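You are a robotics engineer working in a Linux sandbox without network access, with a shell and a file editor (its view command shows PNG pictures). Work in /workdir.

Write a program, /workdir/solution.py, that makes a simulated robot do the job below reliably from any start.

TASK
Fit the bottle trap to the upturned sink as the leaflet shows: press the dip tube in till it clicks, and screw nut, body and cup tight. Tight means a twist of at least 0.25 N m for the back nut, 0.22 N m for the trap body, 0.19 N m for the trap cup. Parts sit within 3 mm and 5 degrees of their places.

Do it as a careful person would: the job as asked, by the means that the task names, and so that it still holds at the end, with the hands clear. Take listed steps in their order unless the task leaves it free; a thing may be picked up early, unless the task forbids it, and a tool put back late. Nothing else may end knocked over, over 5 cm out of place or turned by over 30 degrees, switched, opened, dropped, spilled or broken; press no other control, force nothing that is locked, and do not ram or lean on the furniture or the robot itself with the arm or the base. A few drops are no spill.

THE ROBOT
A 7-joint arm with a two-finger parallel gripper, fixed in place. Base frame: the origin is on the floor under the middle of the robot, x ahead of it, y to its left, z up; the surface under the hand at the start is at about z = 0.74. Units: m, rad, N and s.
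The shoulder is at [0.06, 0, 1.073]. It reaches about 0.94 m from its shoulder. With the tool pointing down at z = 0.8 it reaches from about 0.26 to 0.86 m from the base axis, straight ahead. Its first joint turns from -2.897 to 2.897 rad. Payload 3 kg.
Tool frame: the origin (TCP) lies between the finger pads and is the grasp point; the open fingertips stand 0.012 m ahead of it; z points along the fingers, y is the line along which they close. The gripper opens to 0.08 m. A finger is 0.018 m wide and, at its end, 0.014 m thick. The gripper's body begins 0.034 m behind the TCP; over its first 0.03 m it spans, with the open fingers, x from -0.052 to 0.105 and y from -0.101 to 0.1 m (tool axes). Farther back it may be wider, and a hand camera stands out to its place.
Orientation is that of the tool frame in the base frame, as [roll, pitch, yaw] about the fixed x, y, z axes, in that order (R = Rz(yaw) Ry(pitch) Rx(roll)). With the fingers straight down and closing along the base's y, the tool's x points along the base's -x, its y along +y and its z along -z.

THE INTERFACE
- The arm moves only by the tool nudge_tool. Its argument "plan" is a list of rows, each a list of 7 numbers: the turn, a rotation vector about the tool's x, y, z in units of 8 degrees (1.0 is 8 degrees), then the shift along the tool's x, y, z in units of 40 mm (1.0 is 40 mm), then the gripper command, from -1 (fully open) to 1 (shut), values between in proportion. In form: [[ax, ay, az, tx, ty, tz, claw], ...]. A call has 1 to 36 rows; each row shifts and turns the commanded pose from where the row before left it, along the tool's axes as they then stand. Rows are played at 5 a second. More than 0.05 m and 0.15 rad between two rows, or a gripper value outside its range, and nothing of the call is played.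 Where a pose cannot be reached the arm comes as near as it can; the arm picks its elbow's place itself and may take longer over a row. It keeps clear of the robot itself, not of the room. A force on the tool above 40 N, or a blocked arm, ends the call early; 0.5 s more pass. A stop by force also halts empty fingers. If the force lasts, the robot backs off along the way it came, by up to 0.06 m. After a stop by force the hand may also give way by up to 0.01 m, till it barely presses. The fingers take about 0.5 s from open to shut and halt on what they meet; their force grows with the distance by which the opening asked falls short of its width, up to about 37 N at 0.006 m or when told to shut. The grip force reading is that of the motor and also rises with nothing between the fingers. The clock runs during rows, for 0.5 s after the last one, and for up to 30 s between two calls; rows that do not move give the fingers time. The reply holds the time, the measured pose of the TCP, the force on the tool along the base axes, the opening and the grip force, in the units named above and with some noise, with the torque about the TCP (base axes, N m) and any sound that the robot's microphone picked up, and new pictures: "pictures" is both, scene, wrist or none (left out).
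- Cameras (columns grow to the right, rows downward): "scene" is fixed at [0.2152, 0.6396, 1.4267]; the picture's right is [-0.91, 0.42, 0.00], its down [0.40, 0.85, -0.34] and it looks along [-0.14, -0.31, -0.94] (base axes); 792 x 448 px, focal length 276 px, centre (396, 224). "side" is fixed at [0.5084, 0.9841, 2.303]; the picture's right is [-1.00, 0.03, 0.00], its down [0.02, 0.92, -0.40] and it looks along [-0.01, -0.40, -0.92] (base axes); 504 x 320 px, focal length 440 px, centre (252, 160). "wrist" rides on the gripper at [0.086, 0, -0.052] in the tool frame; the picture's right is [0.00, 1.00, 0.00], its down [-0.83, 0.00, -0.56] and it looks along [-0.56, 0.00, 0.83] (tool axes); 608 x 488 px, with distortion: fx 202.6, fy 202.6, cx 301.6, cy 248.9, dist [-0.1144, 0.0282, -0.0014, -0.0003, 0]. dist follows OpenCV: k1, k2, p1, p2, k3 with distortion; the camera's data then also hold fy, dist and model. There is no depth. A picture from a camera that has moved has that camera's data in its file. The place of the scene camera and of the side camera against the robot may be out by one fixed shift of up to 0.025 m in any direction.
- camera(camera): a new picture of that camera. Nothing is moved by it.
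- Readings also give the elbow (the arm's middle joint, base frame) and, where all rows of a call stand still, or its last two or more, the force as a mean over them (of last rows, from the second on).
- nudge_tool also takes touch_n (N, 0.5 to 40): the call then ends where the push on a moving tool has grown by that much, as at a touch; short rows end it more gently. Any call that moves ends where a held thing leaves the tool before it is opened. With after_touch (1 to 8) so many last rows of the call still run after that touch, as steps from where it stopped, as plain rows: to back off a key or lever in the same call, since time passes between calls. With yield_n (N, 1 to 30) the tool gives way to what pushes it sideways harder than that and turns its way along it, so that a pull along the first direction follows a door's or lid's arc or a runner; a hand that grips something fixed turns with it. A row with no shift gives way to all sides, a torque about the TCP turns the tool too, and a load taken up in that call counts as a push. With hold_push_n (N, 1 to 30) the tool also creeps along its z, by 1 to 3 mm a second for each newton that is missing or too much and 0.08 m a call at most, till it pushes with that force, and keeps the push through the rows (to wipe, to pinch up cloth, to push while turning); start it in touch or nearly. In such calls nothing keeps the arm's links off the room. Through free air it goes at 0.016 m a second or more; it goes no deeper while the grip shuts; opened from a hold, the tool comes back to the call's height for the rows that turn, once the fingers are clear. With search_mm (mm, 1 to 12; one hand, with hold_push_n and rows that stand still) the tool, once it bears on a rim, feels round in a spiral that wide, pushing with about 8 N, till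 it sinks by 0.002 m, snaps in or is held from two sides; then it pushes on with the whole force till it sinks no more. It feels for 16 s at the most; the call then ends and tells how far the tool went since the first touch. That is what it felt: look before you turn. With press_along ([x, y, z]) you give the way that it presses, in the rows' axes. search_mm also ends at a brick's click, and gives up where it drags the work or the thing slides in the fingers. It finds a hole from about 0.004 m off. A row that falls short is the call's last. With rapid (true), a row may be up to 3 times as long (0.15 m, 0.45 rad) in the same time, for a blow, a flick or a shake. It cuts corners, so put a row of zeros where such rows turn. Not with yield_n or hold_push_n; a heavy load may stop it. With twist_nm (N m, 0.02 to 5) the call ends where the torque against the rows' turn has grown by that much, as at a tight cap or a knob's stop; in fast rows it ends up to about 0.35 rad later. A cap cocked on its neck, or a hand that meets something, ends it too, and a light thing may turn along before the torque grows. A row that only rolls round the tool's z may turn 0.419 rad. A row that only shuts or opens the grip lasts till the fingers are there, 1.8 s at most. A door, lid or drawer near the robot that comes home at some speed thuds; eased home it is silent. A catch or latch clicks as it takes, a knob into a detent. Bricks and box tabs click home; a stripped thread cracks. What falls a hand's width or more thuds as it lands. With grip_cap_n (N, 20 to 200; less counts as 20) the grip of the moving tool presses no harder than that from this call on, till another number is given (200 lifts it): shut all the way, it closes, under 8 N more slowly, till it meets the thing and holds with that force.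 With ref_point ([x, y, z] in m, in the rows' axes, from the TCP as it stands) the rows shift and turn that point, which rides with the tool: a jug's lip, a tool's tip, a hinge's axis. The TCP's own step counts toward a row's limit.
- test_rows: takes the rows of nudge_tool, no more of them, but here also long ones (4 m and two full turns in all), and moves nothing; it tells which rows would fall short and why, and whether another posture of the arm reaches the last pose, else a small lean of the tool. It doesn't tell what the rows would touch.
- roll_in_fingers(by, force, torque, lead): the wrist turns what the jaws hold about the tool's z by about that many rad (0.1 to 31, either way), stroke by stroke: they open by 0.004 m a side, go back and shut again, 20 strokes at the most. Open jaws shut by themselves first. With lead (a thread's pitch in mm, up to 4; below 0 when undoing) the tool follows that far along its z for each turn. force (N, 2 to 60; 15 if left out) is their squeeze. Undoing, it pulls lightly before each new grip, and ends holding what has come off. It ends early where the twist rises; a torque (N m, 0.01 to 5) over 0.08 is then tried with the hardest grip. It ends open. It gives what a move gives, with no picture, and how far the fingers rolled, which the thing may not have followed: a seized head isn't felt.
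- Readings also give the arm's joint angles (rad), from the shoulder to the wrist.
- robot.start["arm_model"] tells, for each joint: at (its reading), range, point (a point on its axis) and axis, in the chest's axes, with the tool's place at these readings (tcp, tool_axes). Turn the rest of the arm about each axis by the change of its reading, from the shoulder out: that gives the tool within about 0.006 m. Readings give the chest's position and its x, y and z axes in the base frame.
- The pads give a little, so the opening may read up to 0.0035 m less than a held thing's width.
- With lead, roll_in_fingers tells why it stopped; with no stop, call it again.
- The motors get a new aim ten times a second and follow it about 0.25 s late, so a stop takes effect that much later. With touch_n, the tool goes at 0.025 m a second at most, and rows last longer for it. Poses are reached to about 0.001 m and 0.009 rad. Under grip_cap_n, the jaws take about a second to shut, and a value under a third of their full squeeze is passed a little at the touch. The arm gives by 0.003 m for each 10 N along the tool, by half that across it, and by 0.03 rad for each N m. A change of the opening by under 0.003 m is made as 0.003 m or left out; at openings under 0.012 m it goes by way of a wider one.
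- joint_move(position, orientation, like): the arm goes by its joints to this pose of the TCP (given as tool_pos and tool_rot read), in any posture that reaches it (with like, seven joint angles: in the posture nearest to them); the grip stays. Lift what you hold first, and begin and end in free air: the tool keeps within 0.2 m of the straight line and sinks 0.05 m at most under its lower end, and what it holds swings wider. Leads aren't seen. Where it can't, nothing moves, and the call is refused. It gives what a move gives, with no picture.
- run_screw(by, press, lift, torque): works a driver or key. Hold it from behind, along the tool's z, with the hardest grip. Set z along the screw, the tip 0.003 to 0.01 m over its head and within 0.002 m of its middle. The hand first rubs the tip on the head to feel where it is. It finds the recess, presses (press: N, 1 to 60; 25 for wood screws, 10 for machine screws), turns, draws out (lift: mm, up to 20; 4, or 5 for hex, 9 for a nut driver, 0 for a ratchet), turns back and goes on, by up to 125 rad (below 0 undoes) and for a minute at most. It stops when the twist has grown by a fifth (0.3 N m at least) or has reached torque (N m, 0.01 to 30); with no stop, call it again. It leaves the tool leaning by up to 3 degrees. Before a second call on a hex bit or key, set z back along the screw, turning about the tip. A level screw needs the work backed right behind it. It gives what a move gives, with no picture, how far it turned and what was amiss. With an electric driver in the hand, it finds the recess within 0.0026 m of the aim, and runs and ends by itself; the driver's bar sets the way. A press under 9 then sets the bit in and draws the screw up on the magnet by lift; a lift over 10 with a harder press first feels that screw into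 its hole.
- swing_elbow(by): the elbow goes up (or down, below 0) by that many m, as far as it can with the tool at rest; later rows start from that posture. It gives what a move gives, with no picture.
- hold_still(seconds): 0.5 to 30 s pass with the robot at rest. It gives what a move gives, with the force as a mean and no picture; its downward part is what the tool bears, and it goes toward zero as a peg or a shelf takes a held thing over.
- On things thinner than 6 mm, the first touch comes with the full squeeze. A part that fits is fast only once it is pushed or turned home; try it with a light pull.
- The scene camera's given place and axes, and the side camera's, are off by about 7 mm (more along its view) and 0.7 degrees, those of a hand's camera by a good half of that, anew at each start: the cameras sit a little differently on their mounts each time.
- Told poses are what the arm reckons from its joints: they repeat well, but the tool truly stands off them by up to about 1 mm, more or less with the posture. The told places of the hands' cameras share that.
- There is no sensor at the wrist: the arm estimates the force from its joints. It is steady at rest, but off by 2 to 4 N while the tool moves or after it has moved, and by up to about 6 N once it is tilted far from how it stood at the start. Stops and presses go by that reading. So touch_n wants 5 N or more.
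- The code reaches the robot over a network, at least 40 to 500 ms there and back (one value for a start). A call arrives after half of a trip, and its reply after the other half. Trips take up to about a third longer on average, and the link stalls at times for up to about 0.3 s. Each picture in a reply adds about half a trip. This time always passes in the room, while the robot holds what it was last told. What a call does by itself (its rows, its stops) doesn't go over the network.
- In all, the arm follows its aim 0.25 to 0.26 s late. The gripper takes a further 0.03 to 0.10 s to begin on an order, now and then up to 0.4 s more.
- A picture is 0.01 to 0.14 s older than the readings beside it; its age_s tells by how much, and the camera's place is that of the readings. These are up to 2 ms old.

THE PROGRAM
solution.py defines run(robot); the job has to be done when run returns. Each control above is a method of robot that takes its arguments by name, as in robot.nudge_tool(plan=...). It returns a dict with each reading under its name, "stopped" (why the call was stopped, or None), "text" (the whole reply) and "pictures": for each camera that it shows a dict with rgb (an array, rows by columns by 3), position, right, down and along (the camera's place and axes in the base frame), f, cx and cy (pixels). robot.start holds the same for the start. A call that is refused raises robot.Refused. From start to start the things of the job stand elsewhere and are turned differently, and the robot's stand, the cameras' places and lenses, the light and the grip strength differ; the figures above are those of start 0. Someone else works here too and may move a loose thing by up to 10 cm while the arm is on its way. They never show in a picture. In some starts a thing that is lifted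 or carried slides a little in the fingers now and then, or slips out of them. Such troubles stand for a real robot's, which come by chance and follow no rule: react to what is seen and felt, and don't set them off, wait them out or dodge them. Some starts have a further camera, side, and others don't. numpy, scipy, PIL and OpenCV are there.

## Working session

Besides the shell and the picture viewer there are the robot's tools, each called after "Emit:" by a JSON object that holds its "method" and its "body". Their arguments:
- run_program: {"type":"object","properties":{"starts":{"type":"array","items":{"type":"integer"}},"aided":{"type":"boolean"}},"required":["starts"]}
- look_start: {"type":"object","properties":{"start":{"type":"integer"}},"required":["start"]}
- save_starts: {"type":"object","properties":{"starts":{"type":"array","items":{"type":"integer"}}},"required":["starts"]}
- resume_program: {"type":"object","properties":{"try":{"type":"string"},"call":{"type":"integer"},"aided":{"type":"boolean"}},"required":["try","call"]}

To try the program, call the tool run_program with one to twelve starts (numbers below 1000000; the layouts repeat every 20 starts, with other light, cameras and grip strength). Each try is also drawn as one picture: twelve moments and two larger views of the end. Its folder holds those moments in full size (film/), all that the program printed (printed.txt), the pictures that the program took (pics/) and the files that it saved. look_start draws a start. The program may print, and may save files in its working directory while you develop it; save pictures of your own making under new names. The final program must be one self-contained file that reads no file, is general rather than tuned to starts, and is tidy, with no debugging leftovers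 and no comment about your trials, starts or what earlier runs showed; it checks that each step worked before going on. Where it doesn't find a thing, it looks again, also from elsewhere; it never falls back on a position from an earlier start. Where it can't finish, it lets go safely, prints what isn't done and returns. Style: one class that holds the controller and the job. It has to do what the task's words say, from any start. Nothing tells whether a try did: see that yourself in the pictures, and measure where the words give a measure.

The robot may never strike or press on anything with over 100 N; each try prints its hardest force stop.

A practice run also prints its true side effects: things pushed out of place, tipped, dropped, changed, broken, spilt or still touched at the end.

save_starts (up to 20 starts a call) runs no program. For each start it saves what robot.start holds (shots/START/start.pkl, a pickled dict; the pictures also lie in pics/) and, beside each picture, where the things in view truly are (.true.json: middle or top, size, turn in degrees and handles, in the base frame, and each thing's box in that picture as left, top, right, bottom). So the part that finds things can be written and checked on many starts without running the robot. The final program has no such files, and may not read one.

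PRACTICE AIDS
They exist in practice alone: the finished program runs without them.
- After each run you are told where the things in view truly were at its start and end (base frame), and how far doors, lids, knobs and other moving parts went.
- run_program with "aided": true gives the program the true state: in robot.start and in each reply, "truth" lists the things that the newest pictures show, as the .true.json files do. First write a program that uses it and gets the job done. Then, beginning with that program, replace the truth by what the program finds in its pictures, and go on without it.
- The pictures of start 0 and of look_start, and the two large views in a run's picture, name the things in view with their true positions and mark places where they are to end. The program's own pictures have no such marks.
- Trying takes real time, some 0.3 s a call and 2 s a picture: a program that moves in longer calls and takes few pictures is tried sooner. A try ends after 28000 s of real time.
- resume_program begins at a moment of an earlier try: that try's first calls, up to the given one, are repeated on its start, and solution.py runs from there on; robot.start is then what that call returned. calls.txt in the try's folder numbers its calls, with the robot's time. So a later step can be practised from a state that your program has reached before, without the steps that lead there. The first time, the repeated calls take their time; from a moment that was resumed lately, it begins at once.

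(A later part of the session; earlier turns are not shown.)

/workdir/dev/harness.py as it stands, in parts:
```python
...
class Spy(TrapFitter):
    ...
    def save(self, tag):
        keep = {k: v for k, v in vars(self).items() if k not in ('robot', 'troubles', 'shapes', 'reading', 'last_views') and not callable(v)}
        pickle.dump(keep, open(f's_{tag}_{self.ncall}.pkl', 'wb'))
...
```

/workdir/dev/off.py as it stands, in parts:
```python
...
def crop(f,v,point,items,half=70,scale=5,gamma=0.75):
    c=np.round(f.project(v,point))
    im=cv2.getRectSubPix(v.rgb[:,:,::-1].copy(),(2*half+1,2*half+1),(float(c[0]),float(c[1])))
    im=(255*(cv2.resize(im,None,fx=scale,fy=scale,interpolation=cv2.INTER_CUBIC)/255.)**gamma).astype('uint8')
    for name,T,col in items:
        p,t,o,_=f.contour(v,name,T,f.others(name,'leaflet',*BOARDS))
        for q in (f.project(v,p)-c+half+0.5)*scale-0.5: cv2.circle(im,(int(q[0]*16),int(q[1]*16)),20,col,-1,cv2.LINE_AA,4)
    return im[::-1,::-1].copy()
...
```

```bash
cd /workdir && sed -n 1,460p solution.py
```

```text
"""Fits the bottle trap to the upturned sink, guided by the wrist camera and by touch."""
from contextlib import suppress
from functools import lru_cache
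from itertools import product
from types import SimpleNamespace

import cv2
import numpy as np
from scipy import ndimage
from scipy.spatial import ConvexHull
from scipy.spatial.transform import Rotation

MM = 0.001
DEG = np.pi / 180
X, Y, Z = np.eye(3)
TABLE = 0.74
BOARD = 0.752
REACH = 0.92

# Turned parts: closed (radius, height) outlines in mm, the way up in which they are fitted.
OUTLINES = {
    'sink': [(0, 0), (130, 0), (130, 2.6), (115.9, 3), (107.8, 47), (103.7, 59.1), (97.8, 67), (90, 74.5), (75, 80),
             (45, 84), (37, 88), (21, 88), (21, 132.8), (19.8, 134), (16.1, 134), (16.1, 90), (0, 90)],
    'seal': [(23.2, 0), (27.6, 0), (29, 1.5), (29, 3.5), (27.6, 5), (23.2, 5), (21.8, 3.5), (21.8, 1.5)],
    'washer': [(21.7, 0), (28, 0), (28, 3.5), (21.7, 3.5)],
    'nut': [(21.2, 0), (28, 0), (28, 2), (24, 2), (24, 14), (21.2, 14)],
    'gasket': [(11.5, 0), (15.5, 0), (16, 7.5), (20, 7.5), (20, 11), (11.5, 11)],
    'body': [(21.5, 0), (26.8, 0), (27.5, 1), (27.5, 20), (26.8, 21), (22.5, 21), (22.5, 26), (26.2, 32), (26.2, 79),
             (28.3, 79), (28.3, 82.5), (22.8, 82.5), (22.8, 95), (21.9, 96), (18.7, 96), (18.7, 45), (13.7, 45),
             (13.7, 26), (10, 26), (10, 17), (21.5, 17)],
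    'tube': [(10.5, 0), (11.7, 0), (12.6, 2), (12.6, 98), (10.5, 98)],
    'cup': [(23, 0), (29, 0), (29, 21), (27.2, 21), (27.2, 43.5), (25.7, 48.5), (21, 51.5), (16, 53), (0, 53), (0, 50),
            (17, 50), (23, 45)],
}
HEXAGON = [(19, 2), (25.5, 2), (25.5, 14), (19, 14)]
OUTLET = [(13, 20), (16, 20), (16, 39), (20.5, 39), (20.5, 55), (16, 55), (16, 45), (13, 45)]
OUTLET_HEIGHT = 56 * MM
PARTS = ('seal', 'washer', 'nut', 'gasket', 'body', 'tube', 'cup')
RINGS = PARTS[:4]
BOARDS = ('ring board', 'peg board')

# How far a fit may shift and turn a thing that stands on a level.
SLIDING = (0.01, 0.01, 1e-5, 1e-5, 1e-5, 1e-5)
SWIVELLING = (0.01, 0.01, 1e-5, 1e-5, 1e-5, 0.1)

# The agreement with the pictures from which a thing counts as seen, and from which there is no need to look on.
SURE = {'sink': 0.45, 'seal': 0.5, 'washer': 0.5, 'nut': 0.45, 'gasket': 0.5, 'body': 0.3, 'tube': 0.28, 'cup': 0.35}
CLEAR = {'seal': 0.66, 'washer': 0.66, 'nut': 0.6, 'gasket': 0.66, 'body': 0.4, 'tube': 0.41, 'cup': 0.52}

# Lightness, red and blue tint of each thing (log units), how much these vary, and the radius (mm) of its patch.
LOOKS = {
    'sink': ((-1.6, 0, 0), (0.5, 0.2, 0.2), 12),
    'seal': ((-0.9, 0, 0), (0.3, 0.1, 0.1), 24),
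    'washer': ((-0.35, -0.24, 0.35), (0.4, 0.15, 0.18), 24),
    'nut': ((-0.3, 0.17, -0.5), (0.6, 0.12, 0.13), 24),
    'gasket': ((-0.5, 0.75, -0.07), (0.4, 0.25, 0.15), 16),
    'body': ((0.35, -0.01, -0.02), (0.2, 0.07, 0.07), 26),
    'tube': ((-0.2, -0.04, 0.04), (0.18, 0.05, 0.045), 13),
    'cup': ((0.35, -0.01, -0.02), (0.2, 0.07, 0.07), 22),
}

# Width at the grip, opening asked to hold it, and how low on the part the fingers may reach (mm, best first).
GRIPS = {
    'seal': (8.5, 0, (-2.5, 0.8, 2.3)),
    'washer': (56, 50, (-3.5, -1.5, 0.8)),
    'nut': (51, 0, (6.5,)),
    'gasket': (40, 0, (4,)),
    'body': (45.6, 0, (85.5,)),
    'tube': (26, 0, (75,)),
    'cup': (54.6, 0, (25,)),
}

# Height of each part's bottom over the table (mm): where it meets a rim, where it has found its way, and at home.
HEIGHTS = {
    'seal': (134, 134, 88),
    'washer': (134, 98, 93),
    'nut': (134, 106, 97),
    'gasket': (134, 132.5, 127),
    'body': (138, 130, 121),
    'tube': (217, 149, 147),
    'cup': (217, 212.5, 202.5),
}

# How far off the axis (mm), how tilted (degrees) and how high (mm) a part may be and still be on its way home.
STARTED = {'seal': (11, 60, 170), 'washer': (11, 60, 170), 'nut': (3, 8, 132), 'gasket': (8, 40, 140),
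           'body': (3, 8, 136), 'tube': (4, 8, 159), 'cup': (3, 8, 215)}
SEAL_WALL = 24.5 * MM
LAID_ON = ('seal', 'gasket')
THREADED = ('nut', 'body', 'cup')
STROKE = 4 * np.pi / 3
APPROACH = 36 * MM
STILL = (np.zeros(3), np.zeros(3))

# Boxes (mm, tool frame) that hold the gripper's body and its camera.
PALM_BLOCKS = (((-23, -102, -54), (23, 102, -34)), ((-33, -104, -125), (33, 104, -54)),
               ((-53, -25, -100), (-33, 25, -44)), ((64, -23, -85), (106, 23, -34)), ((33, -12, -110), (64, 12, -60)))

# Balls that hold the wrist (tool x and z from the flange, radius) and the forearm (aside, back, radius).
WRIST_BALLS = ((0, -0.02, 0.066), (0, -0.07, 0.066), (0, -0.13, 0.07), (0.055, -0.025, 0.04), (-0.055, -0.025, 0.04))
FOREARM_BALLS = ((0, 0, 0.07), (0.045, 0, 0.07), (0.09, 0, 0.075), (0.085, 0.07, 0.065), (0.075, 0.13, 0.062),
                 (0.04, 0.19, 0.075), (0, 0.25, 0.075))

# Height and width (mm) at which a lying part may be taken square to its axis.
ACROSS = {
    'nut': ((7, 51), (-1.5, 54)),
    'gasket': ((5.5, 40), (-4.5, 40)),
    'body': ((92.7, 45.6), (10.5, 55)),
    'tube': [(height, 26) for height in (49, 36, 62, 23, 75, 10, 88)],
    'cup': ((33, 54.6), (10.5, 58)),
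}

# Slants (degrees from the part's axis) of the grasps by which a part is fitted, and of those that stand it up.
FITTING_SLANTS = {'body': (0,), 'cup': (0,), 'tube': (-63, -68, -58, -73, -53, -48)}
RING_SLANTS = (0, 10, -10, 20, -20, 30, -30)
SKEWS = (0, 20, -20, 35, -35, 50, -50)
RIGHTING_SLANTS = (58, -58, 52, -52, 64, -64, 46, -46, 40, -40, 30, -30, 20, -20, 10, -10)
SIDE_SLANTS = {'across': (90, 80, 100, 70, 110, 60, 120, 50, 130, 140), 'upturned': (180, 170, 160, 150)}

# How far (mm) a slanted grasp on one of the larger parts may stay back from its place.
SETBACKS = {'body': (0, 3, 6), 'tube': (3, 6, 8.5), 'cup': (0, 3, 6)}
DRAG_LEANS = (0, -0.12, 0.12, -0.25, 0.25, -0.5, 0.5, -0.8, 0.8, -1.1)


def unit(v):
    return v / np.maximum(np.linalg.norm(v, axis=-1, keepdims=True), 1e-12)


def turn(vector):
    return Rotation.from_rotvec(vector).as_matrix()


def turn_of(R):
    return Rotation.from_matrix(R).as_rotvec()


def axes(z, x):
    """The rotation with the given z axis and its x axis as near as may be to x."""
    z = unit(np.asarray(z, float))
    x = unit(x - z * (z @ x))
    return np.column_stack([x, np.cross(z, x), z])


def pose(p=(0, 0, 0), R=np.eye(3)):
    T = np.eye(4)
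    T[:3, :3], T[:3, 3] = R, p
    return T


def shifted(T, by):
    return pose(T[:3, 3] + by, T[:3, :3])


def place(T, points):
    return points @ T[:3, :3].T + T[:3, 3]


def local(T, points):
    return (points - T[:3, 3]) @ T[:3, :3]


def heading(angle):
    return np.array([np.cos(angle), np.sin(angle), 0.0])


def bearing(v):
    return np.arctan2(v[1], v[0])


def tilt_of(T):
    return np.arccos(np.clip(T[2, 2], -1, 1))


def level_grid(half, step):
    line = np.arange(-half, half + step / 2, step)
    return np.stack(np.broadcast_arrays(line, line[:, None], 0), -1).reshape(-1, 3)


def sample(image, uv):
    """Interpolated values of an image at an array of (column, row) places."""
    flat = uv.reshape(-1, 2).astype(np.float32)
    rows = np.resize(flat, (-(-len(flat) // 1000), 1000, 2))
    values = cv2.remap(image, rows, None, cv2.INTER_LINEAR)
    return values.reshape((-1,) + image.shape[2:])[:len(flat)].reshape(uv.shape[:-1] + image.shape[2:])


def lathe(outline, facets=48, frame=np.eye(4)):
    """A solid turned from an outline: its edges (point, tangent, two normals), skin points and distance function."""
    corners = np.array(outline, float) * MM
    sides = np.roll(corners, -1, 0) - corners
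    normals = unit(sides[:, ::-1] * [1, -1])
    pitch = 2 * np.pi / facets
    cell = 0.25 * MM if corners.max() < 0.11 else 0.5 * MM
    pad = 10 * MM
    low, high = np.array([-pad, corners[:, 1].min() - pad]), corners.max(0) + pad
    inside = np.zeros(np.ceil((high - low) / cell).astype(int)[::-1] + 1, np.uint8)
    for mirror in (1, -1):
        cv2.fillPoly(inside, [np.round((corners * [mirror, 1] - low) / cell).astype(np.int32)], 1)
    table = (ndimage.distance_transform_edt(1 - inside) - ndimage.distance_transform_edt(inside) + inside) * cell

    def spin(rz, angle):
        return np.stack(np.broadcast_arrays(rz[0] * np.cos(angle), rz[0] * np.sin(angle), rz[1]), -1)

    def distance(points):
        p = local(frame, points)
        r = np.hypot(p[..., 0], p[..., 1])
        if facets < 12:
            r = r * np.cos((np.arctan2(p[..., 1], p[..., 0]) + pitch / 2) % pitch - pitch / 2)
        rc, zc = np.minimum(r, high[0]), np.clip(p[..., 2], low[1], high[1])
        beyond = np.hypot(r - rc, p[..., 2] - zc)
        near = table[((zc - low[1]) / cell + 0.5).astype(int), ((rc - low[0]) / cell + 0.5).astype(int)]
        return np.where(beyond > 0, np.hypot(r - rc + pad * (r > rc), np.abs(p[..., 2] - zc) + pad * (p[..., 2] != zc)),
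                        near).clip(near)

    edges, skin = [], []
    seams = (np.arange(facets) + 0.5) * pitch
    for corner, side, normal, before in zip(corners, sides, normals, np.roll(normals, 1, 0)):
        if corner[0] > 0:
            count = 24 if corners[:, 0].max() < 0.015 else 48 if corner[0] < 0.1 else 144
            around = (np.arange(count) + 0.5) * 2 * np.pi / count
            facing = np.round(around / pitch) * pitch if facets < 12 else around
            edges.append(np.stack([spin((corner[0] / np.cos(around - facing), corner[1]), around),
                                   spin((1, 0), facing + np.pi / 2), spin(before, facing), spin(normal, facing)], 1))
        count = int(np.ceil(np.linalg.norm(side) / (3.5 * MM)))
        for k in range(count):
            r, z = corner + side * (k + 0.5) / count
            if r > 0:
                points = spin((r / np.cos(pitch / 2), z), seams)
                skin.append(points)
                if abs(side[1]) > 1.9 * MM:
                    edges.append(np.stack([points, spin(unit(side), seams), spin(normal, seams - pitch / 2),
                                           spin(normal, seams + pitch / 2)], 1))
    edges = np.concatenate(edges) @ frame[:3, :3].T
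    edges[:, 0] += frame[:3, 3]
    return SimpleNamespace(edges=edges, skin=place(frame, np.concatenate(skin)), distance=distance)


def block(low, high, frame=np.eye(4), spacing=8 * MM):
    """A box between two corners given in mm, described like a turned solid."""
    low, high = np.array(low) * MM, np.array(high) * MM
    centre, half = (low + high) / 2, (high - low) / 2

    def distance(points):
        q = np.abs(local(frame, points) - centre) - half
        return np.linalg.norm(np.maximum(q, 0), axis=-1) + np.minimum(q.max(-1), 0)

    edges = []
    for i in range(3):
        t, u, v = np.roll(np.eye(3), -i, 0)
        count = int(np.ceil(2 * half[i] / spacing))
        edges += [[centre + half * (t * ((2 * k + 1) / count - 1) + a * u + b * v), t, a * u, b * v]
                  for a in (-1, 1) for b in (-1, 1) for k in range(count)]
    edges = np.array(edges) @ frame[:3, :3].T
    edges[:, 0] += frame[:3, 3]
    grid = np.stack(np.meshgrid(*[np.linspace(-1, 1, int(np.ceil(2 * h / spacing)) + 1) for h in half]), -1)
    skin = centre + half * grid[np.abs(grid).max(-1) == 1]
    return SimpleNamespace(edges=edges, skin=place(frame, skin), distance=distance)


def union(*solids):
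    """Several solids as one shape, with the ball that holds it."""
    def distance(points):
        return np.min([solid.distance(points) for solid in solids], 0)

    edges = np.concatenate([solid.edges for solid in solids])
    skin = np.concatenate([solid.skin for solid in solids])
    centre = (skin.min(0) + skin.max(0)) / 2
    return SimpleNamespace(edges=edges[distance(edges[:, 0]) > -0.6 * MM], skin=skin[distance(skin) > -0.6 * MM],
                           distance=distance, centre=centre, radius=np.linalg.norm(skin - centre, axis=1).max())


def squashed(shape, across):
    """A rubber part as the fingers make it: narrower along y."""
    scale = np.array([1, across, 1])
    edges = np.concatenate([shape.edges[:, :1] * scale, unit(shape.edges[:, 1:2] * scale),
                            unit(shape.edges[:, 2:] / scale)], 1)
    return SimpleNamespace(edges=edges, skin=shape.skin * scale, distance=lambda p: shape.distance(p / scale),
                           centre=shape.centre, radius=shape.radius)


def build_shapes():
    solids = {name: [lathe(outline)] for name, outline in OUTLINES.items()}
    solids['nut'].append(lathe(HEXAGON, facets=6))
    solids['body'].append(lathe(OUTLET, frame=pose(OUTLET_HEIGHT * Z, axes(X, Y))))
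    board = block((-130, -145, 0), (130, 145, 12))
    solids['board'] = [board]
    solids['rails'] = [block((x - 4, -20, 12), (x + 4, 50, 20)) for x in (-73, -37, 37, 73)]
    solids['ring board'] = [board] + solids['rails']
    solids['peg board'] = [board, lathe([(0, 12), (9, 12), (9, 42), (0, 42)], frame=pose((-0.07, 0.11, 0)))]
    slope = pose(-96 * MM * Y, turn(-30 * DEG * X))
    props = [block((-205, 3, 10), (205, 30, 295), slope, 20 * MM),
             block((-205, 40, 0), (205, 97, 180), spacing=20 * MM)]
    for prop in props:
        prop.edges = prop.edges[:0]
    solids['leaflet'] = [block((-210, 0, 0), (210, 2, 305), slope, 15 * MM)] + props
    return {name: union(*parts) for name, parts in solids.items()}


@lru_cache(maxsize=64)
def hand_skin(opening):
    """Points on the hand in the tool frame, and the room that each needs."""
    outline = np.array([(12, -18), (0, -10), (0, 12), (14, 12), (14, -2), (25, -18), (25, -34)])
    side = np.concatenate([np.linspace(a, b, int(np.linalg.norm(b - a) / 4) + 1, endpoint=False)
                           for a, b in zip(outline, outline[1:])]) * MM
    fingers = np.array([(x * MM, way * (opening / 2 + y), z)
                        for way in (-1, 1) for x in (-9, -4.5, 0, 4.5, 9) for y, z in side])
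    return np.concatenate([fingers, PALM]), np.r_[np.zeros(len(fingers)), np.full(len(PALM), 3 * MM)]


PROBES = np.array([radius * MM * heading(2 * np.pi * k / count)
                   for radius, count in ((0, 1), (0.9, 6), (1.8, 10), (2.7, 12)) for k in range(count)])
TUBE_FLIP = pose(98 * MM * Z, turn(np.pi * Y))
PALM = np.concatenate([block(low, high, spacing=14 * MM).skin for low, high in PALM_BLOCKS])


class TrapFitter:
    """The controller (pictures, arm and hand) and the job."""

    def __init__(self, robot):
        self.robot = robot
        self.troubles = (RuntimeError, ValueError, LookupError, robot.Refused)
        self.reading = robot.start
        self.aim = self.tool                    # the commanded pose of the tool
        self.opening = self.reading['opening']  # the commanded opening
        self.sounds = ''
        self.knocks = 0

        self.shapes = build_shapes()
        self.things = {}                        # the poses of what has been found
        self.table_edge = None                  # the straight lines that bound the table
        self.bare_wood = None                   # places on it with nothing near
        self.stacked = []                       # parts that are on the sink, at home or on their way there
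        self.fast = set()                       # parts that no longer lift off
        self.done = []

        self.held = None                        # the part in the hand,
        self.load = None                        # its pose in the tool frame
        self.span = 0                           # and its width between the fingers
        self.tried = []                         # tool poses at which parts were taken
        self.dead_ends = []                     # places at which parts could not be taken
        self.chamfers = [None, None]            # how chamfered the tube's bottom and top looked

        camera = robot.start['pictures']['wrist']
        eye = pose(camera['position'], axes(camera['along'], np.array(camera['right'])))
        self.told_mount = np.linalg.inv(self.tool) @ eye
        self.mount = self.told_mount.copy()

        arm, chest = robot.start['arm_model'], np.array(robot.start['chest position'])
        self.joint_zero = np.array(arm['at'])
        self.joint_low, self.joint_high = np.array(arm['range']).T
        self.joint_points, self.joint_axes = arm['point'] + chest, unit(np.array(arm['axis']))
        self.tool_zero = pose(arm['tcp'] + chest, Rotation.from_matrix(np.array(arm['tool_axes']).T).as_matrix())

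    @property
    def tool(self):
        return pose(self.reading['tool_pos'], Rotation.from_euler('xyz', self.reading['tool_rot']).as_matrix())

    @property
    def joints(self):
        return np.array(self.reading['joint angles'])

    # ------------------------------------------------------------------ pictures

    def develop(self, picture):
        """A wrist picture as lightness and two tints (the grey palm being neutral), with the run of its edges."""
        level = picture['rgb'].astype(np.float32) + 12
        split = np.array([[1 / 3, 1, 0], [1 / 3, -1, -1], [1 / 3, 0, 1]], np.float32)
        tint, plain = np.log(level) @ split, level @ split
        smooth = np.dstack([cv2.GaussianBlur(plain[..., 0], (0, 0), 0.6),
                            1.5 * cv2.GaussianBlur(plain[..., 1:], (0, 0), 1.0)])
        around = cv2.GaussianBlur(plain[..., 0], (0, 0), 10)[..., None]
        du, dv = (cv2.Scharr(smooth, -1, i, 1 - i) / 32 / around for i in (1, 0))
        power = (du * du + dv * dv).sum(-1)
        floor = max(6 * float(np.median(power)), 1e-4)
        grain = np.dstack([(du * du - dv * dv).sum(-1), 2 * (du * dv).sum(-1)]) / (power + floor)[..., None]
        palm = np.median(tint[-40:, 150:-150].reshape(-1, 3), 0)
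        tint -= [np.median(tint[:-130, :, 0]), palm[1], palm[2]]
        return SimpleNamespace(tool=self.tool, opening=self.reading['opening'],
                               tint=cv2.GaussianBlur(tint, (0, 0), 0.9), warmth=level[..., 0] - level[..., 2],
                               slopes=np.dstack([du, dv]), floor=np.sqrt(floor),
                               grain=grain, haze=cv2.GaussianBlur(grain, (0, 0), 1.5),
                               lens={key: picture[key] for key in ('f', 'fy', 'cx', 'cy', 'dist')})

    def project(self, view, points):
        p = local(view.tool @ self.mount, points)
        depth = np.maximum(p[..., 2], 1e-3)
        x, y = np.clip(p[..., 0] / depth, -9, 9), np.clip(p[..., 1] / depth, -9, 9)
        k1, k2, p1, p2, k3 = view.lens['dist']
        r2 = x * x + y * y
        gain = 1 + r2 * (k1 + r2 * (k2 + r2 * k3))
        return np.stack([view.lens['cx'] + view.lens['f'] * (x * gain + 2 * p1 * x * y + p2 * (r2 + 2 * x * x)),
                         view.lens['cy'] + view.lens['fy'] * (y * gain + p1 * (r2 + 2 * y * y) + 2 * p2 * x * y)], -1)

    def in_sight(self, view, points):
        """Which points lie within the picture and are not behind the palm or a finger."""
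        uv = self.project(view, points)
        seen = (uv > 6).all(-1) & (uv < np.array(view.tint.shape[1::-1]) - 7).all(-1)
        p, eye = local(view.tool, points), self.mount[:3, 3]
        for x in (11 * MM, 0, -11 * MM):
            share = (eye[0] - x) / np.maximum(eye[0] - p[..., 0], 1e-6)
            hit = eye + (p - eye) * share[..., None]
            out, z = np.abs(hit[..., 1]) - view.opening / 2, hit[..., 2]
            finger = (z < 14 * MM) & (out > -1.5 * MM) & (out < np.interp(z, (-0.018, 0), (0.028, 0.016)))
            seen &= ~((share < 1) & (finger | (z < -26 * MM)))
        return seen

    def gap(self, points, names, within=np.inf, floor=TABLE):
        """The distance of points from the table and from the named things, exact up to `within`."""
        gap = points[..., 2] - floor
        for name in names:
            shape, p = self.shapes[name], local(self.things[name], points)
            near = np.linalg.norm(p - shape.centre, axis=-1) < shape.radius + within
            if near.any():
                gap[near] = np.minimum(gap[near], shape.distance(p[near]))
        return gap

    def others(self, *names):
        return [name for name in self.things if name not in names]

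    def unhidden(self, view, points, hiders, margin=0):
        """Which points are not behind the named things, nor within a margin of them."""
        if not hiders:
            return np.ones(len(points), bool)
        sight = unit((view.tool @ self.mount)[:3, 3] - points)
        rays = points[:, None] + sight[:, None] * np.arange(2, 100, 3)[:, None] * MM
        return self.gap(rays, hiders, margin, -1).min(1) > margin

    def contour(self, view, name, T, hiders=()):
        """The visible outline and creases of a thing at pose T.

        Returns points, tangents, whether each is outline, and how many there would be with nothing in the way.
        """
        shape, eye = self.shapes[name], (view.tool @ self.mount)[:3, 3]
        edges = shape.edges
        sight = unit(local(T, eye) - edges[:, 0])
        first, second = (edges[:, 2] * sight).sum(1), (edges[:, 3] * sight).sum(1)
        outline = first * second < 0
        keep = outline | ((first > 0) & (second > 0) & ((edges[:, 2] * edges[:, 3]).sum(1) < 0.6))
        edges, sight, outline = edges[keep], sight[keep], outline[keep]
        reach = np.linspace(0.05, 1, 28) ** 1.7 * min(2 * shape.radius, 0.12)
        rays = (edges[:, 0] + 0.3 * MM * (edges[:, 2] + edges[:, 3]))[:, None] + sight[:, None] * reach[:, None]
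        points = place(T, edges[:, 0])
        clear = shape.distance(rays).min(1) > -0.1 * MM
        margin = 3 * MM * (name == 'sink' or name in self.done)
        keep = clear & self.in_sight(view, points) & self.unhidden(view, points, hiders, margin)
        return points[keep], edges[keep, 1] @ T[:3, :3].T, outline[keep], clear.sum()

    def trace(self, view, points, tangents):
        """Where contour points fall in a picture, and the contour's normals there."""
        uv = self.project(view, points)
        along = unit(self.project(view, points + 0.1 * MM * tangents) - uv)
        return uv, along[..., ::-1] * [1, -1]

    def agreement(self, grain, uv, normals):
        """From -1 to 1 for each contour point: how well an edge of the picture runs along it."""
        value = sample(grain, uv)
        return (value[..., 0] * (normals[..., 0] ** 2 - normals[..., 1] ** 2)
                + value[..., 1] * 2 * normals[..., 0] * normals[..., 1])

    def score(self, name, T, views, hiders=(), showing=0.75):
        """The mean agreement of a thing's contour with the pictures, less where under a given share of it shows."""
```

Emit:
{"method": "run_program", "body": {"starts": [134,135,136,137,138,139,140,141,142,143,144,145], "aided": false}}

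```text
start 134: the program ran to its end; ended at 1016 s after 482 calls; force stops 0; side effects: none; picture: runs/073_start134/film.png
truly, at the start (base frame, m): upturned steel sink middle [0.46, -0.121, 0.807], turned -85.0 degrees; rubber seal middle [0.497, 0.153, 0.762], turned -88.0 degrees; plastic washer middle [0.493, 0.263, 0.762], turned -88.0 degrees; stepped gasket middle [0.416, 0.218, 0.757], turned -123.0 degrees; back nut middle [0.621, 0.18, 0.759], turned 76.0 degrees; trap body middle [0.504, -0.321, 0.774], turned -152.0 degrees; dip tube middle [0.63, -0.519, 0.752], turned 5.0 degrees; trap cup middle [0.571, -0.444, 0.778], turned 83.0 degrees; parts board middle [0.48, 0.207, 0.75], turned -88.0 degrees
truly, at the end (base frame, m): upturned steel sink middle [0.461, -0.121, 0.807], turned -84.0 degrees; rubber seal middle [0.461, -0.12, 0.83], turned 152.0 degrees; plastic washer middle [0.461, -0.121, 0.835], turned -84.0 degrees; back nut middle [0.461, -0.121, 0.844], turned -161.0 degrees; trap body middle [0.448, -0.124, 0.909], turned -167.0 degrees; trap cup middle [0.461, -0.121, 0.969], turned -76.0 degrees
seal: fitted
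washer: fitted
nut: the nut is not where it was
nut: fitted
gasket: fitted
body: fitted
tube: fitted
cup: fitted

start 135: the program ran to its end; ended at 1072 s after 481 calls; force stops 0; side effects: none; picture: runs/073_start135/film.png
truly, at the start (base frame, m): upturned steel sink middle [0.467, -0.064, 0.807], turned -86.0 degrees; rubber seal middle [0.462, 0.198, 0.762], turned -91.0 degrees; plastic washer middle [0.464, 0.308, 0.762], turned -91.0 degrees; stepped gasket middle [0.564, 0.241, 0.757], turned 30.0 degrees; back nut middle [0.508, 0.392, 0.756], turned -24.0 degrees; trap body middle [0.544, -0.331, 0.777], turned -162.0 degrees; dip tube middle [0.525, -0.492, 0.764], turned 78.0 degrees; trap cup middle [0.449, -0.365, 0.778], turned -120.0 degrees; parts board middle [0.448, 0.254, 0.75], turned -91.0 degrees; leaflet middle [0.763, 0.046, 0.873], turned -101.0 degrees
truly, at the end (base frame, m): upturned steel sink middle [0.467, -0.063, 0.807], turned -83.0 degrees; rubber seal middle [0.468, -0.063, 0.83], turned 172.0 degrees; plastic washer middle [0.466, -0.063, 0.835], turned -86.0 degrees; back nut middle [0.467, -0.063, 0.844], turned 35.0 degrees; trap body middle [0.457, -0.072, 0.909], turned -140.0 degrees; trap cup middle [0.467, -0.063, 0.969], turned 103.0 degrees
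seal: fitted
washer: fitted
nut: fitted
gasket: fitted
body: fitted
tube: fitted
cup: fitted

start 136: the program ran to its end; ended at 1009 s after 454 calls; force stops 0; side effects: none; picture: runs/073_start136/film.png
truly, at the start (base frame, m): upturned steel sink middle [0.507, 0.326, 0.807], turned -49.0 degrees; rubber seal middle [0.358, 0.528, 0.762], turned -48.0 degrees; plastic washer middle [0.285, 0.611, 0.762], turned -48.0 degrees; stepped gasket middle [0.247, 0.542, 0.757], turned -98.0 degrees; back nut middle [0.459, 0.546, 0.759], turned -61.0 degrees; trap body middle [0.661, 0.193, 0.773], turned -72.0 degrees; dip tube middle [0.667, 0.082, 0.765], turned -81.0 degrees; trap cup middle [0.835, 0.161, 0.778], turned -31.0 degrees
truly, at the end (base frame, m): upturned steel sink middle [0.508, 0.327, 0.807], turned -47.0 degrees; rubber seal middle [0.508, 0.327, 0.83], turned -131.0 degrees; plastic washer middle [0.507, 0.327, 0.835], turned -47.0 degrees; back nut middle [0.508, 0.327, 0.844], turned 75.0 degrees; trap body middle [0.505, 0.313, 0.909], turned -100.0 degrees; trap cup middle [0.508, 0.327, 0.969], turned -174.0 degrees
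seal: fitted
washer: fitted
nut: fitted
gasket: fitted
body: fitted
tube: fitted
cup: fitted

start 137: the program ran to its end; ended at 998 s after 415 calls; force stops 0; side effects: none; picture: runs/073_start137/film.png
truly, at the start (base frame, m): upturned steel sink middle [0.381, 0.417, 0.807], turned -47.0 degrees; rubber seal middle [0.183, 0.589, 0.762], turned -42.0 degrees; plastic washer middle [0.101, 0.662, 0.762], turned -42.0 degrees; stepped gasket middle [0.121, 0.738, 0.757], turned 2.0 degrees; back nut middle [0.281, 0.641, 0.759], turned 124.0 degrees; trap body middle [0.518, 0.182, 0.774], turned 156.0 degrees; dip tube middle [0.616, 0.282, 0.765], turned -72.0 degrees; trap cup middle [0.709, 0.235, 0.778], turned 162.0 degrees; parts board middle [0.132, 0.614, 0.75], turned -42.0 degrees
truly, at the end (base frame, m): upturned steel sink middle [0.383, 0.418, 0.807], turned -47.0 degrees; rubber seal middle [0.382, 0.418, 0.83], turned -124.0 degrees; plastic washer middle [0.381, 0.418, 0.835], turned -23.0 degrees; back nut middle [0.383, 0.418, 0.844], turned -85.0 degrees; trap body middle [0.385, 0.405, 0.909], turned -80.0 degrees; trap cup middle [0.383, 0.418, 0.969], turned 41.0 degrees
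seal: fitted
washer: fitted
nut: fitted
gasket: fitted
body: fitted
tube: fitted
cup: fitted

start 138: the program ran to its end; ended at 966 s after 474 calls; force stops 0; side effects: none; picture: runs/073_start138/film.png
truly, at the start (base frame, m): upturned steel sink middle [0.367, 0.391, 0.807], turned -38.0 degrees; rubber seal middle [0.197, 0.584, 0.762], turned -45.0 degrees; plastic washer middle [0.119, 0.662, 0.762], turned -45.0 degrees; stepped gasket middle [0.052, 0.608, 0.757], turned 111.0 degrees; back nut middle [0.129, 0.535, 0.759], turned -166.0 degrees; trap body middle [0.467, 0.129, 0.776], turned -178.0 degrees; dip tube middle [0.646, 0.264, 0.765], turned 22.0 degrees; trap cup middle [0.618, 0.169, 0.778], turned -9.0 degrees; parts board middle [0.148, 0.612, 0.75], turned -45.0 degrees
truly, at the end (base frame, m): upturned steel sink middle [0.367, 0.392, 0.807], turned -37.0 degrees; rubber seal middle [0.367, 0.391, 0.83], turned -126.0 degrees; back nut middle [0.367, 0.392, 0.844], turned -22.0 degrees; trap body middle [0.369, 0.378, 0.909], turned -81.0 degrees; trap cup middle [0.367, 0.392, 0.969], turned -131.0 degrees
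seal: fitted
washer: stopped in row 5: the held thing left the tool; the commanded pose is now the measured one
washer: fitted
nut: fitted
gasket: the gasket is not where it was
gasket: fitted
body: fitted
tube: fitted
cup: fitted

start 139: the program ran to its end; ended at 833 s after 397 calls; force stops 0; side effects: none; picture: runs/073_start139/film.png
truly, at the start (base frame, m): upturned steel sink middle [0.48, 0.354, 0.807], turned -42.0 degrees; rubber seal middle [0.285, 0.509, 0.762], turned -53.0 degrees; plastic washer middle [0.22, 0.597, 0.762], turned -53.0 degrees; stepped gasket middle [0.331, 0.634, 0.757], turned 119.0 degrees; back nut middle [0.249, 0.418, 0.759], turned 170.0 degrees; trap body middle [0.614, 0.239, 0.77], turned 56.0 degrees; dip tube middle [0.676, 0.182, 0.764], turned -171.0 degrees; trap cup middle [0.834, 0.074, 0.778], turned 0.0 degrees
truly, at the end (base frame, m): upturned steel sink middle [0.48, 0.355, 0.807], turned -41.0 degrees; rubber seal middle [0.48, 0.356, 0.83], turned -136.0 degrees; back nut middle [0.48, 0.355, 0.844], turned -101.0 degrees; trap body middle [0.477, 0.341, 0.909], turned -99.0 degrees; trap cup middle [0.48, 0.355, 0.969], turned -119.0 degrees; leaflet middle [0.699, 0.518, 0.873], turned -47.0 degrees
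seal: fitted
washer: fitted
nut: fitted
gasket: fitted
body: fitted
tube: fitted
cup: fitted

start 140: the program ran to its end; ended at 1087 s after 441 calls; force stops 0; side effects: none; picture: runs/073_start140/film.png
truly, at the start (base frame, m): upturned steel sink middle [0.502, 0.364, 0.807], turned 26.0 degrees; rubber seal middle [0.338, 0.563, 0.762], turned -45.0 degrees; plastic washer middle [0.26, 0.641, 0.762], turned -45.0 degrees; stepped gasket middle [0.224, 0.548, 0.757], turned 44.0 degrees; back nut middle [0.407, 0.692, 0.756], turned -62.0 degrees; trap body middle [0.739, 0.215, 0.777], turned 6.0 degrees; dip tube middle [0.897, 0.195, 0.761], turned -46.0 degrees; trap cup middle [0.812, 0.074, 0.778], turned 148.0 degrees; parts board middle [0.288, 0.591, 0.75], turned -45.0 degrees
truly, at the end (base frame, m): upturned steel sink middle [0.503, 0.365, 0.807], turned 26.0 degrees; rubber seal middle [0.503, 0.365, 0.83], turned 36.0 degrees; plastic washer middle [0.503, 0.365, 0.835], turned -47.0 degrees; back nut middle [0.503, 0.365, 0.844], turned -134.0 degrees; trap body middle [0.501, 0.351, 0.909], turned -100.0 degrees; trap cup middle [0.503, 0.365, 0.969], turned 25.0 degrees
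seal: fitted
washer: fitted
nut: fitted
gasket: the gasket is not where it was
gasket: fitted
body: fitted
tube: fitted
cup: fitted

start 141: the program ran to its end; ended at 939 s after 427 calls; force stops 0; side effects: none; picture: runs/073_start141/film.png
truly, at the start (base frame, m): upturned steel sink middle [0.382, 0.369, 0.807], turned 142.0 degrees; rubber seal middle [0.246, 0.601, 0.762], turned -46.0 degrees; plastic washer middle [0.17, 0.681, 0.762], turned -46.0 degrees; stepped gasket middle [0.12, 0.592, 0.757], turned -108.0 degrees; back nut middle [0.168, 0.794, 0.756], turned 81.0 degrees; trap body middle [0.844, 0.218, 0.771], turned 3.0 degrees; dip tube middle [0.575, 0.177, 0.765], turned 63.0 degrees; trap cup middle [0.695, 0.176, 0.778], turned 64.0 degrees; parts board middle [0.197, 0.631, 0.75], turned -46.0 degrees
truly, at the end (base frame, m): upturned steel sink middle [0.383, 0.369, 0.807], turned 143.0 degrees; rubber seal middle [0.383, 0.369, 0.83], turned -125.0 degrees; plastic washer middle [0.382, 0.369, 0.835], turned -25.0 degrees; back nut middle [0.383, 0.369, 0.844], turned 118.0 degrees; trap body middle [0.385, 0.356, 0.909], turned -80.0 degrees; trap cup middle [0.383, 0.369, 0.969], turned -46.0 degrees
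seal: fitted
washer: fitted
nut: fitted
gasket: the gasket is not where it was
gasket: fitted
body: fitted
tube: fitted
cup: fitted

start 142: the program ran to its end; ended at 1085 s after 442 calls; force stops 0; side effects: none; picture: runs/073_start142/film.png
truly, at the start (base frame, m): upturned steel sink middle [0.371, 0.442, 0.807], turned -45.0 degrees; rubber seal middle [0.149, 0.628, 0.762], turned -51.0 degrees; plastic washer middle [0.08, 0.713, 0.762], turned -51.0 degrees; stepped gasket middle [0.205, 0.706, 0.757], turned 142.0 degrees; back nut middle [0.245, 0.611, 0.759], turned 132.0 degrees; trap body middle [0.517, 0.331, 0.772], turned -142.0 degrees; dip tube middle [0.542, 0.235, 0.764], turned -159.0 degrees; trap cup middle [0.728, 0.204, 0.778], turned -89.0 degrees; parts board middle [0.103, 0.661, 0.75], turned -51.0 degrees
truly, at the end (base frame, m): upturned steel sink middle [0.372, 0.443, 0.807], turned -44.0 degrees; rubber seal middle [0.371, 0.443, 0.83], turned -112.0 degrees; back nut middle [0.372, 0.443, 0.844], turned -85.0 degrees; trap body middle [0.374, 0.43, 0.909], turned -80.0 degrees; trap cup middle [0.372, 0.443, 0.97], turned 157.0 degrees; leaflet middle [0.544, 0.693, 0.873], turned -59.0 degrees
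seal: fitted
washer: fitted
nut: fitted
gasket: fitted
body: fitted
tube: fitted
cup: fitted

start 143: the program ran to its end; ended at 851 s after 397 calls; force stops 0; side effects: none; picture: runs/073_start143/film.png
truly, at the start (base frame, m): upturned steel sink middle [0.513, 0.371, 0.807], turned -41.0 degrees; rubber seal middle [0.326, 0.552, 0.762], turned -51.0 degrees; plastic washer middle [0.257, 0.638, 0.762], turned -51.0 degrees; stepped gasket middle [0.189, 0.577, 0.757], turned -38.0 degrees; back nut middle [0.312, 0.438, 0.757], turned 35.0 degrees; trap body middle [0.936, 0.147, 0.77], turned -64.0 degrees; dip tube middle [0.647, 0.189, 0.765], turned -42.0 degrees; trap cup middle [0.821, 0.216, 0.778], turned -11.0 degrees; parts board middle [0.28, 0.586, 0.75], turned -51.0 degrees
truly, at the end (base frame, m): upturned steel sink middle [0.514, 0.371, 0.807], turned -40.0 degrees; rubber seal middle [0.514, 0.371, 0.83], turned -131.0 degrees; plastic washer middle [0.513, 0.371, 0.835], turned -52.0 degrees; back nut middle [0.514, 0.371, 0.844], turned -107.0 degrees; trap body middle [0.511, 0.358, 0.909], turned -100.0 degrees; trap cup middle [0.514, 0.371, 0.969], turned -151.0 degrees
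seal: fitted
washer: fitted
nut: fitted
gasket: fitted
body: fitted
tube: fitted
cup: fitted

start 144: the program ran to its end; ended at 900 s after 431 calls; force stops 0; side effects: none; picture: runs/073_start144/film.png
truly, at the start (base frame, m): upturned steel sink middle [0.347, 0.353, 0.807], turned 55.0 degrees; rubber seal middle [0.149, 0.583, 0.762], turned -55.0 degrees; plastic washer middle [0.086, 0.674, 0.762], turned -55.0 degrees; stepped gasket middle [0.122, 0.733, 0.757], turned 123.0 degrees; back nut middle [0.236, 0.702, 0.756], turned -76.0 degrees; trap body middle [0.501, 0.156, 0.777], turned -10.0 degrees; dip tube middle [0.613, 0.233, 0.765], turned -11.0 degrees; trap cup middle [0.692, 0.185, 0.778], turned -53.0 degrees; parts board middle [0.577, 0.137, 0.761], turned -39.0 degrees; leaflet middle [0.627, 0.523, 0.873], turned -45.0 degrees
truly, at the end (base frame, m): upturned steel sink middle [0.349, 0.354, 0.807], turned 56.0 degrees; rubber seal middle [0.349, 0.354, 0.83], turned -137.0 degrees; plastic washer middle [0.348, 0.354, 0.835], turned -35.0 degrees; back nut middle [0.349, 0.354, 0.844], turned -87.0 degrees; trap body middle [0.351, 0.34, 0.909], turned -80.0 degrees; trap cup middle [0.349, 0.354, 0.969], turned -172.0 degrees
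seal: fitted
washer: fitted
nut: fitted
gasket: fitted
body: fitted
tube: fitted
cup: fitted

start 145: the program ran to its end; ended at 896 s after 420 calls; force stops 0; side effects: none; picture: runs/073_start145/film.png
truly, at the start (base frame, m): upturned steel sink middle [0.455, 0.368, 0.807], turned 126.0 degrees; rubber seal middle [0.288, 0.592, 0.762], turned -44.0 degrees; plastic washer middle [0.209, 0.669, 0.762], turned -44.0 degrees; stepped gasket middle [0.162, 0.593, 0.757], turned -137.0 degrees; back nut middle [0.228, 0.788, 0.759], turned -104.0 degrees; trap body middle [0.644, 0.18, 0.777], turned 86.0 degrees; dip tube middle [0.696, 0.302, 0.765], turned -40.0 degrees; trap cup middle [0.77, 0.211, 0.778], turned -175.0 degrees; parts board middle [0.238, 0.62, 0.75], turned -44.0 degrees
truly, at the end (base frame, m): upturned steel sink middle [0.456, 0.368, 0.807], turned 127.0 degrees; rubber seal middle [0.456, 0.367, 0.83], turned -124.0 degrees; back nut middle [0.456, 0.368, 0.844], turned -147.0 degrees; trap body middle [0.454, 0.354, 0.909], turned -100.0 degrees; trap cup middle [0.456, 0.368, 0.969], turned 63.0 degrees
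seal: fitted
washer: fitted
nut: fitted
gasket: fitted
body: fitted
tube: fitted
cup: fitted
```

View /workdir/runs/073_start138/film.png

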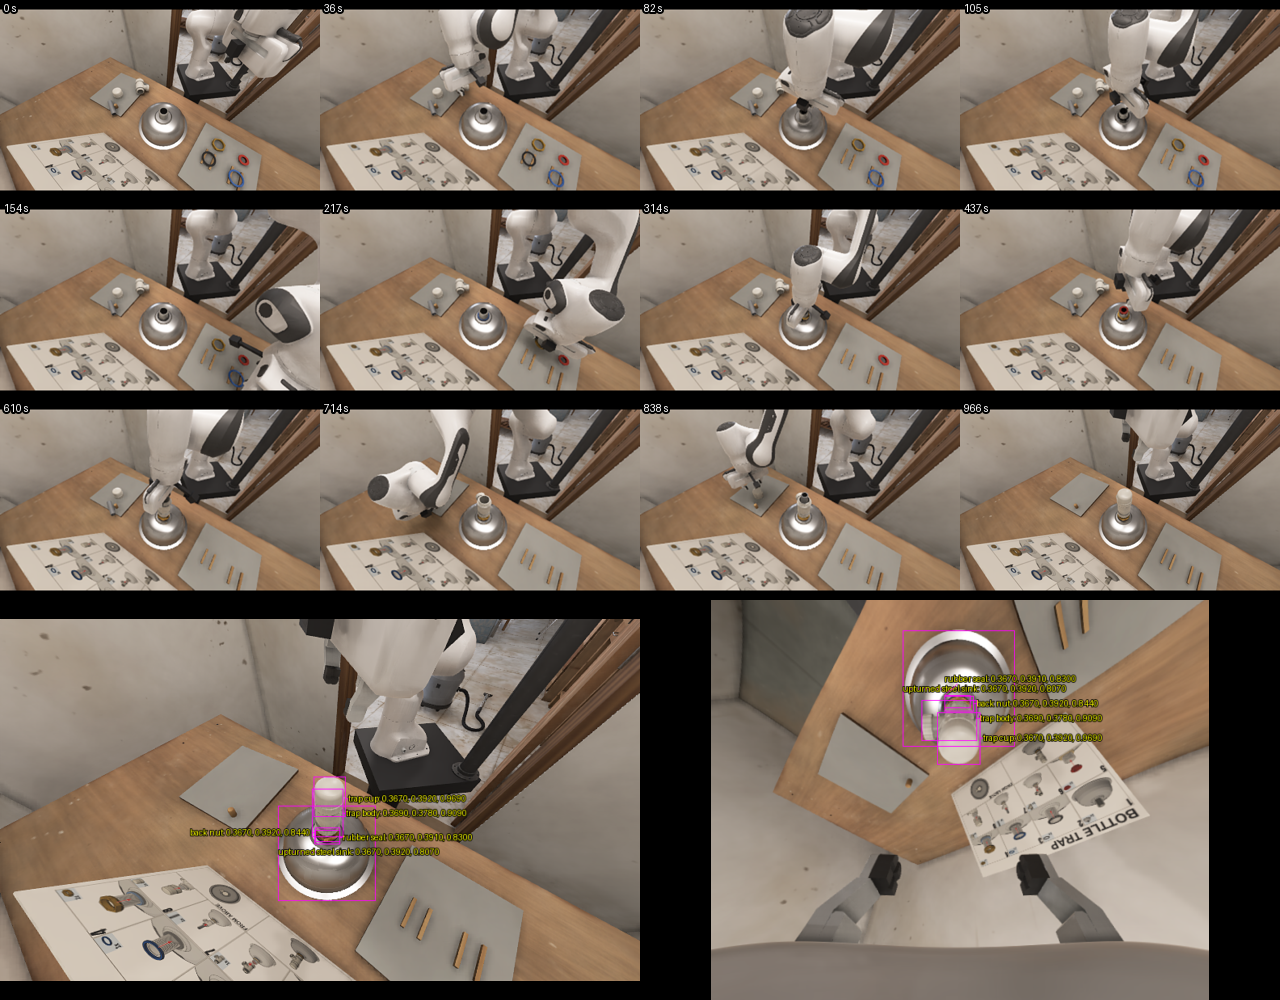

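```bash
cd /workdir; ls runs/073_start138; head -c 1500 runs/073_start138/calls.txt; echo; echo ...; tail -n 25 runs/073_start138/calls.txt | cut -c1-400; cat dev/tq.py
```

```text
calls.txt
film
film.png
pics
printed.txt
solution.py
1 2.5 s joint_move
2 3.3 s nudge_tool
3 5.4 s joint_move
4 6.2 s nudge_tool
5 9.0 s joint_move
6 9.7 s nudge_tool
7 11.9 s joint_move
8 13.5 s nudge_tool
9 18.1 s joint_move
10 18.9 s nudge_tool
11 20.8 s joint_move
12 21.6 s nudge_tool
13 24.1 s joint_move
14 24.9 s nudge_tool
15 29.4 s joint_move
16 30.2 s nudge_tool
17 33.3 s joint_move
18 34.1 s nudge_tool
19 35.8 s joint_move
20 36.6 s nudge_tool
21 38.7 s joint_move
22 39.5 s nudge_tool
23 42.4 s joint_move
24 43.2 s nudge_tool
25 45.9 s joint_move
26 46.6 s nudge_tool
27 49.5 s joint_move
28 50.3 s nudge_tool
29 61.7 s joint_move
30 62.5 s nudge_tool
31 65.6 s joint_move
32 66.4 s nudge_tool
33 69.9 s nudge_tool
34 71.2 s joint_move
35 71.9 s nudge_tool
36 74.8 s nudge_tool
37 76.4 s nudge_tool
38 77.4 s nudge_tool
39 79.2 s nudge_tool
40 80.0 s nudge_tool
41 82.5 s joint_move
42 83.4 s joint_move
43 84.2 s nudge_tool
44 85.7 s nudge_tool
45 86.5 s nudge_tool
46 87.7 s nudge_tool
47 89.9 s nudge_tool
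48 90.7 s nudge_tool
49 91.6 s nudge_tool
50 93.2 s nudge_tool
51 95.4 s joint_move
52 96.2 s nudge_tool
53 99.6 s joint_move
54 100.4 s nudge_tool
55 102.5 s nudge_tool
56 105.0 s joint_move
57 105.9 s joint_move
58 106.7 s nudge_tool
59 107.5 s nudge_tool
60 115.3 s nudge_tool
61 116.3 s nudge_tool
62 118.3 s nudge_tool
63 119.3 s nudge_tool
64 121.0 s joint_move
65 121.7 s nudge_tool
66 125.2 s joint_move
67 126.0 s nudge_tool
68 129.4 s joint_move
69 130.9 s nudge_tool
70 133.9 s joint_move
71 134.7 s nudge_tool
72 137
...
450 913.1 s nudge_tool
451 920.7 s nudge_tool
452 922.6 s nudge_tool
453 923.6 s nudge_tool
454 926.4 s nudge_tool
455 927.2 s nudge_tool
456 928.7 s nudge_tool
457 936.7 s nudge_tool
458 938.6 s nudge_tool
459 939.6 s nudge_tool
460 942.4 s nudge_tool
461 943.2 s nudge_tool
462 944.7 s nudge_tool
463 950.1 s nudge_tool
464 951.5 s nudge_tool
465 952.8 s nudge_tool
466 954.8 s nudge_tool
467 955.8 s nudge_tool
468 957.6 s nudge_tool
469 958.4 s nudge_tool
470 959.9 s joint_move
471 960.6 s nudge_tool
472 963.8 s joint_move
473 964.5 s nudge_tool
474 966.4 s nudge_tool
import sys,re,glob
for d in sorted(glob.glob(f'runs/{sys.argv[1]}_*')):
    L=open(d+'/log.txt').read().split('\n'); out=[];cur=None
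    for l in L:
        if '> tighten' in l: cur=[l.split()[-1],[]]
        elif '< tighten' in l: out.append(f'{cur[0]} {max(cur[1]):.2f} n{len(cur[1])}'+('' if 'True' in l else ' F')); cur=None
        elif cur and ' tz ' in l: cur[1].append(float(re.search(r' tz (\S+)',l).group(1)))
    lows=[l.split()[4] for l in L if '< lower' in l]
    many={k:lows.count(k) for k in set(lows) if lows.count(k)>3}
    odd=[re.sub(r'\s+',' ',l)[:110] for l in L if re.search(r'Traceback|locate_sink|> comb|resists|> drag|passed its limit|thud|crack|blocked|leant|< (pick|hover|set_on|screw|put_down|measure_chamfer|press|comb|locate) = RAISED',l)]
    print(d[5:],', '.join(out),'snap' if any('snap' in l or 'click' in l for l in L) else 'NO SNAP',many or '','refused',sum('REFUSED' in l for l in L),'puts',sum('> put_down' in l for l in L),[l.split('= ')[1].split()[0] for l in L if 'chamfer view' in l])
    for o in odd: print('      ',o)
```

```bash
cd /workdir && ls runs/073_start138/film && python - <<'E'
import glob
from PIL import Image, ImageDraw
ims=[]
for d in sorted(glob.glob('runs/073_*')):
    im=Image.open(d+'/film.png').convert('RGB')
    w,h=im.size
    c=im.crop((0,600,640,h)).resize((480,300))
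    ImageDraw.Draw(c).text((4,2),d[-3:],fill=(255,255,0))
    ims.append(c)
M=Image.new('RGB',(480*3,300*4))
for i,c in enumerate(ims): M.paste(c,(480*(i%3),300*(i//3)))
M.save('dev/ends073.png')
E
for d in runs/073_*; do cmp $d/solution.py solution.py; done; echo same-file-check-done
```

```text
00_0s.png
01_36s.png
02_82s.png
03_105s.png
04_154s.png
05_217s.png
06_314s.png
07_437s.png
08_610s.png
09_714s.png
10_838s.png
11_966s.png
same-file-check-done
```

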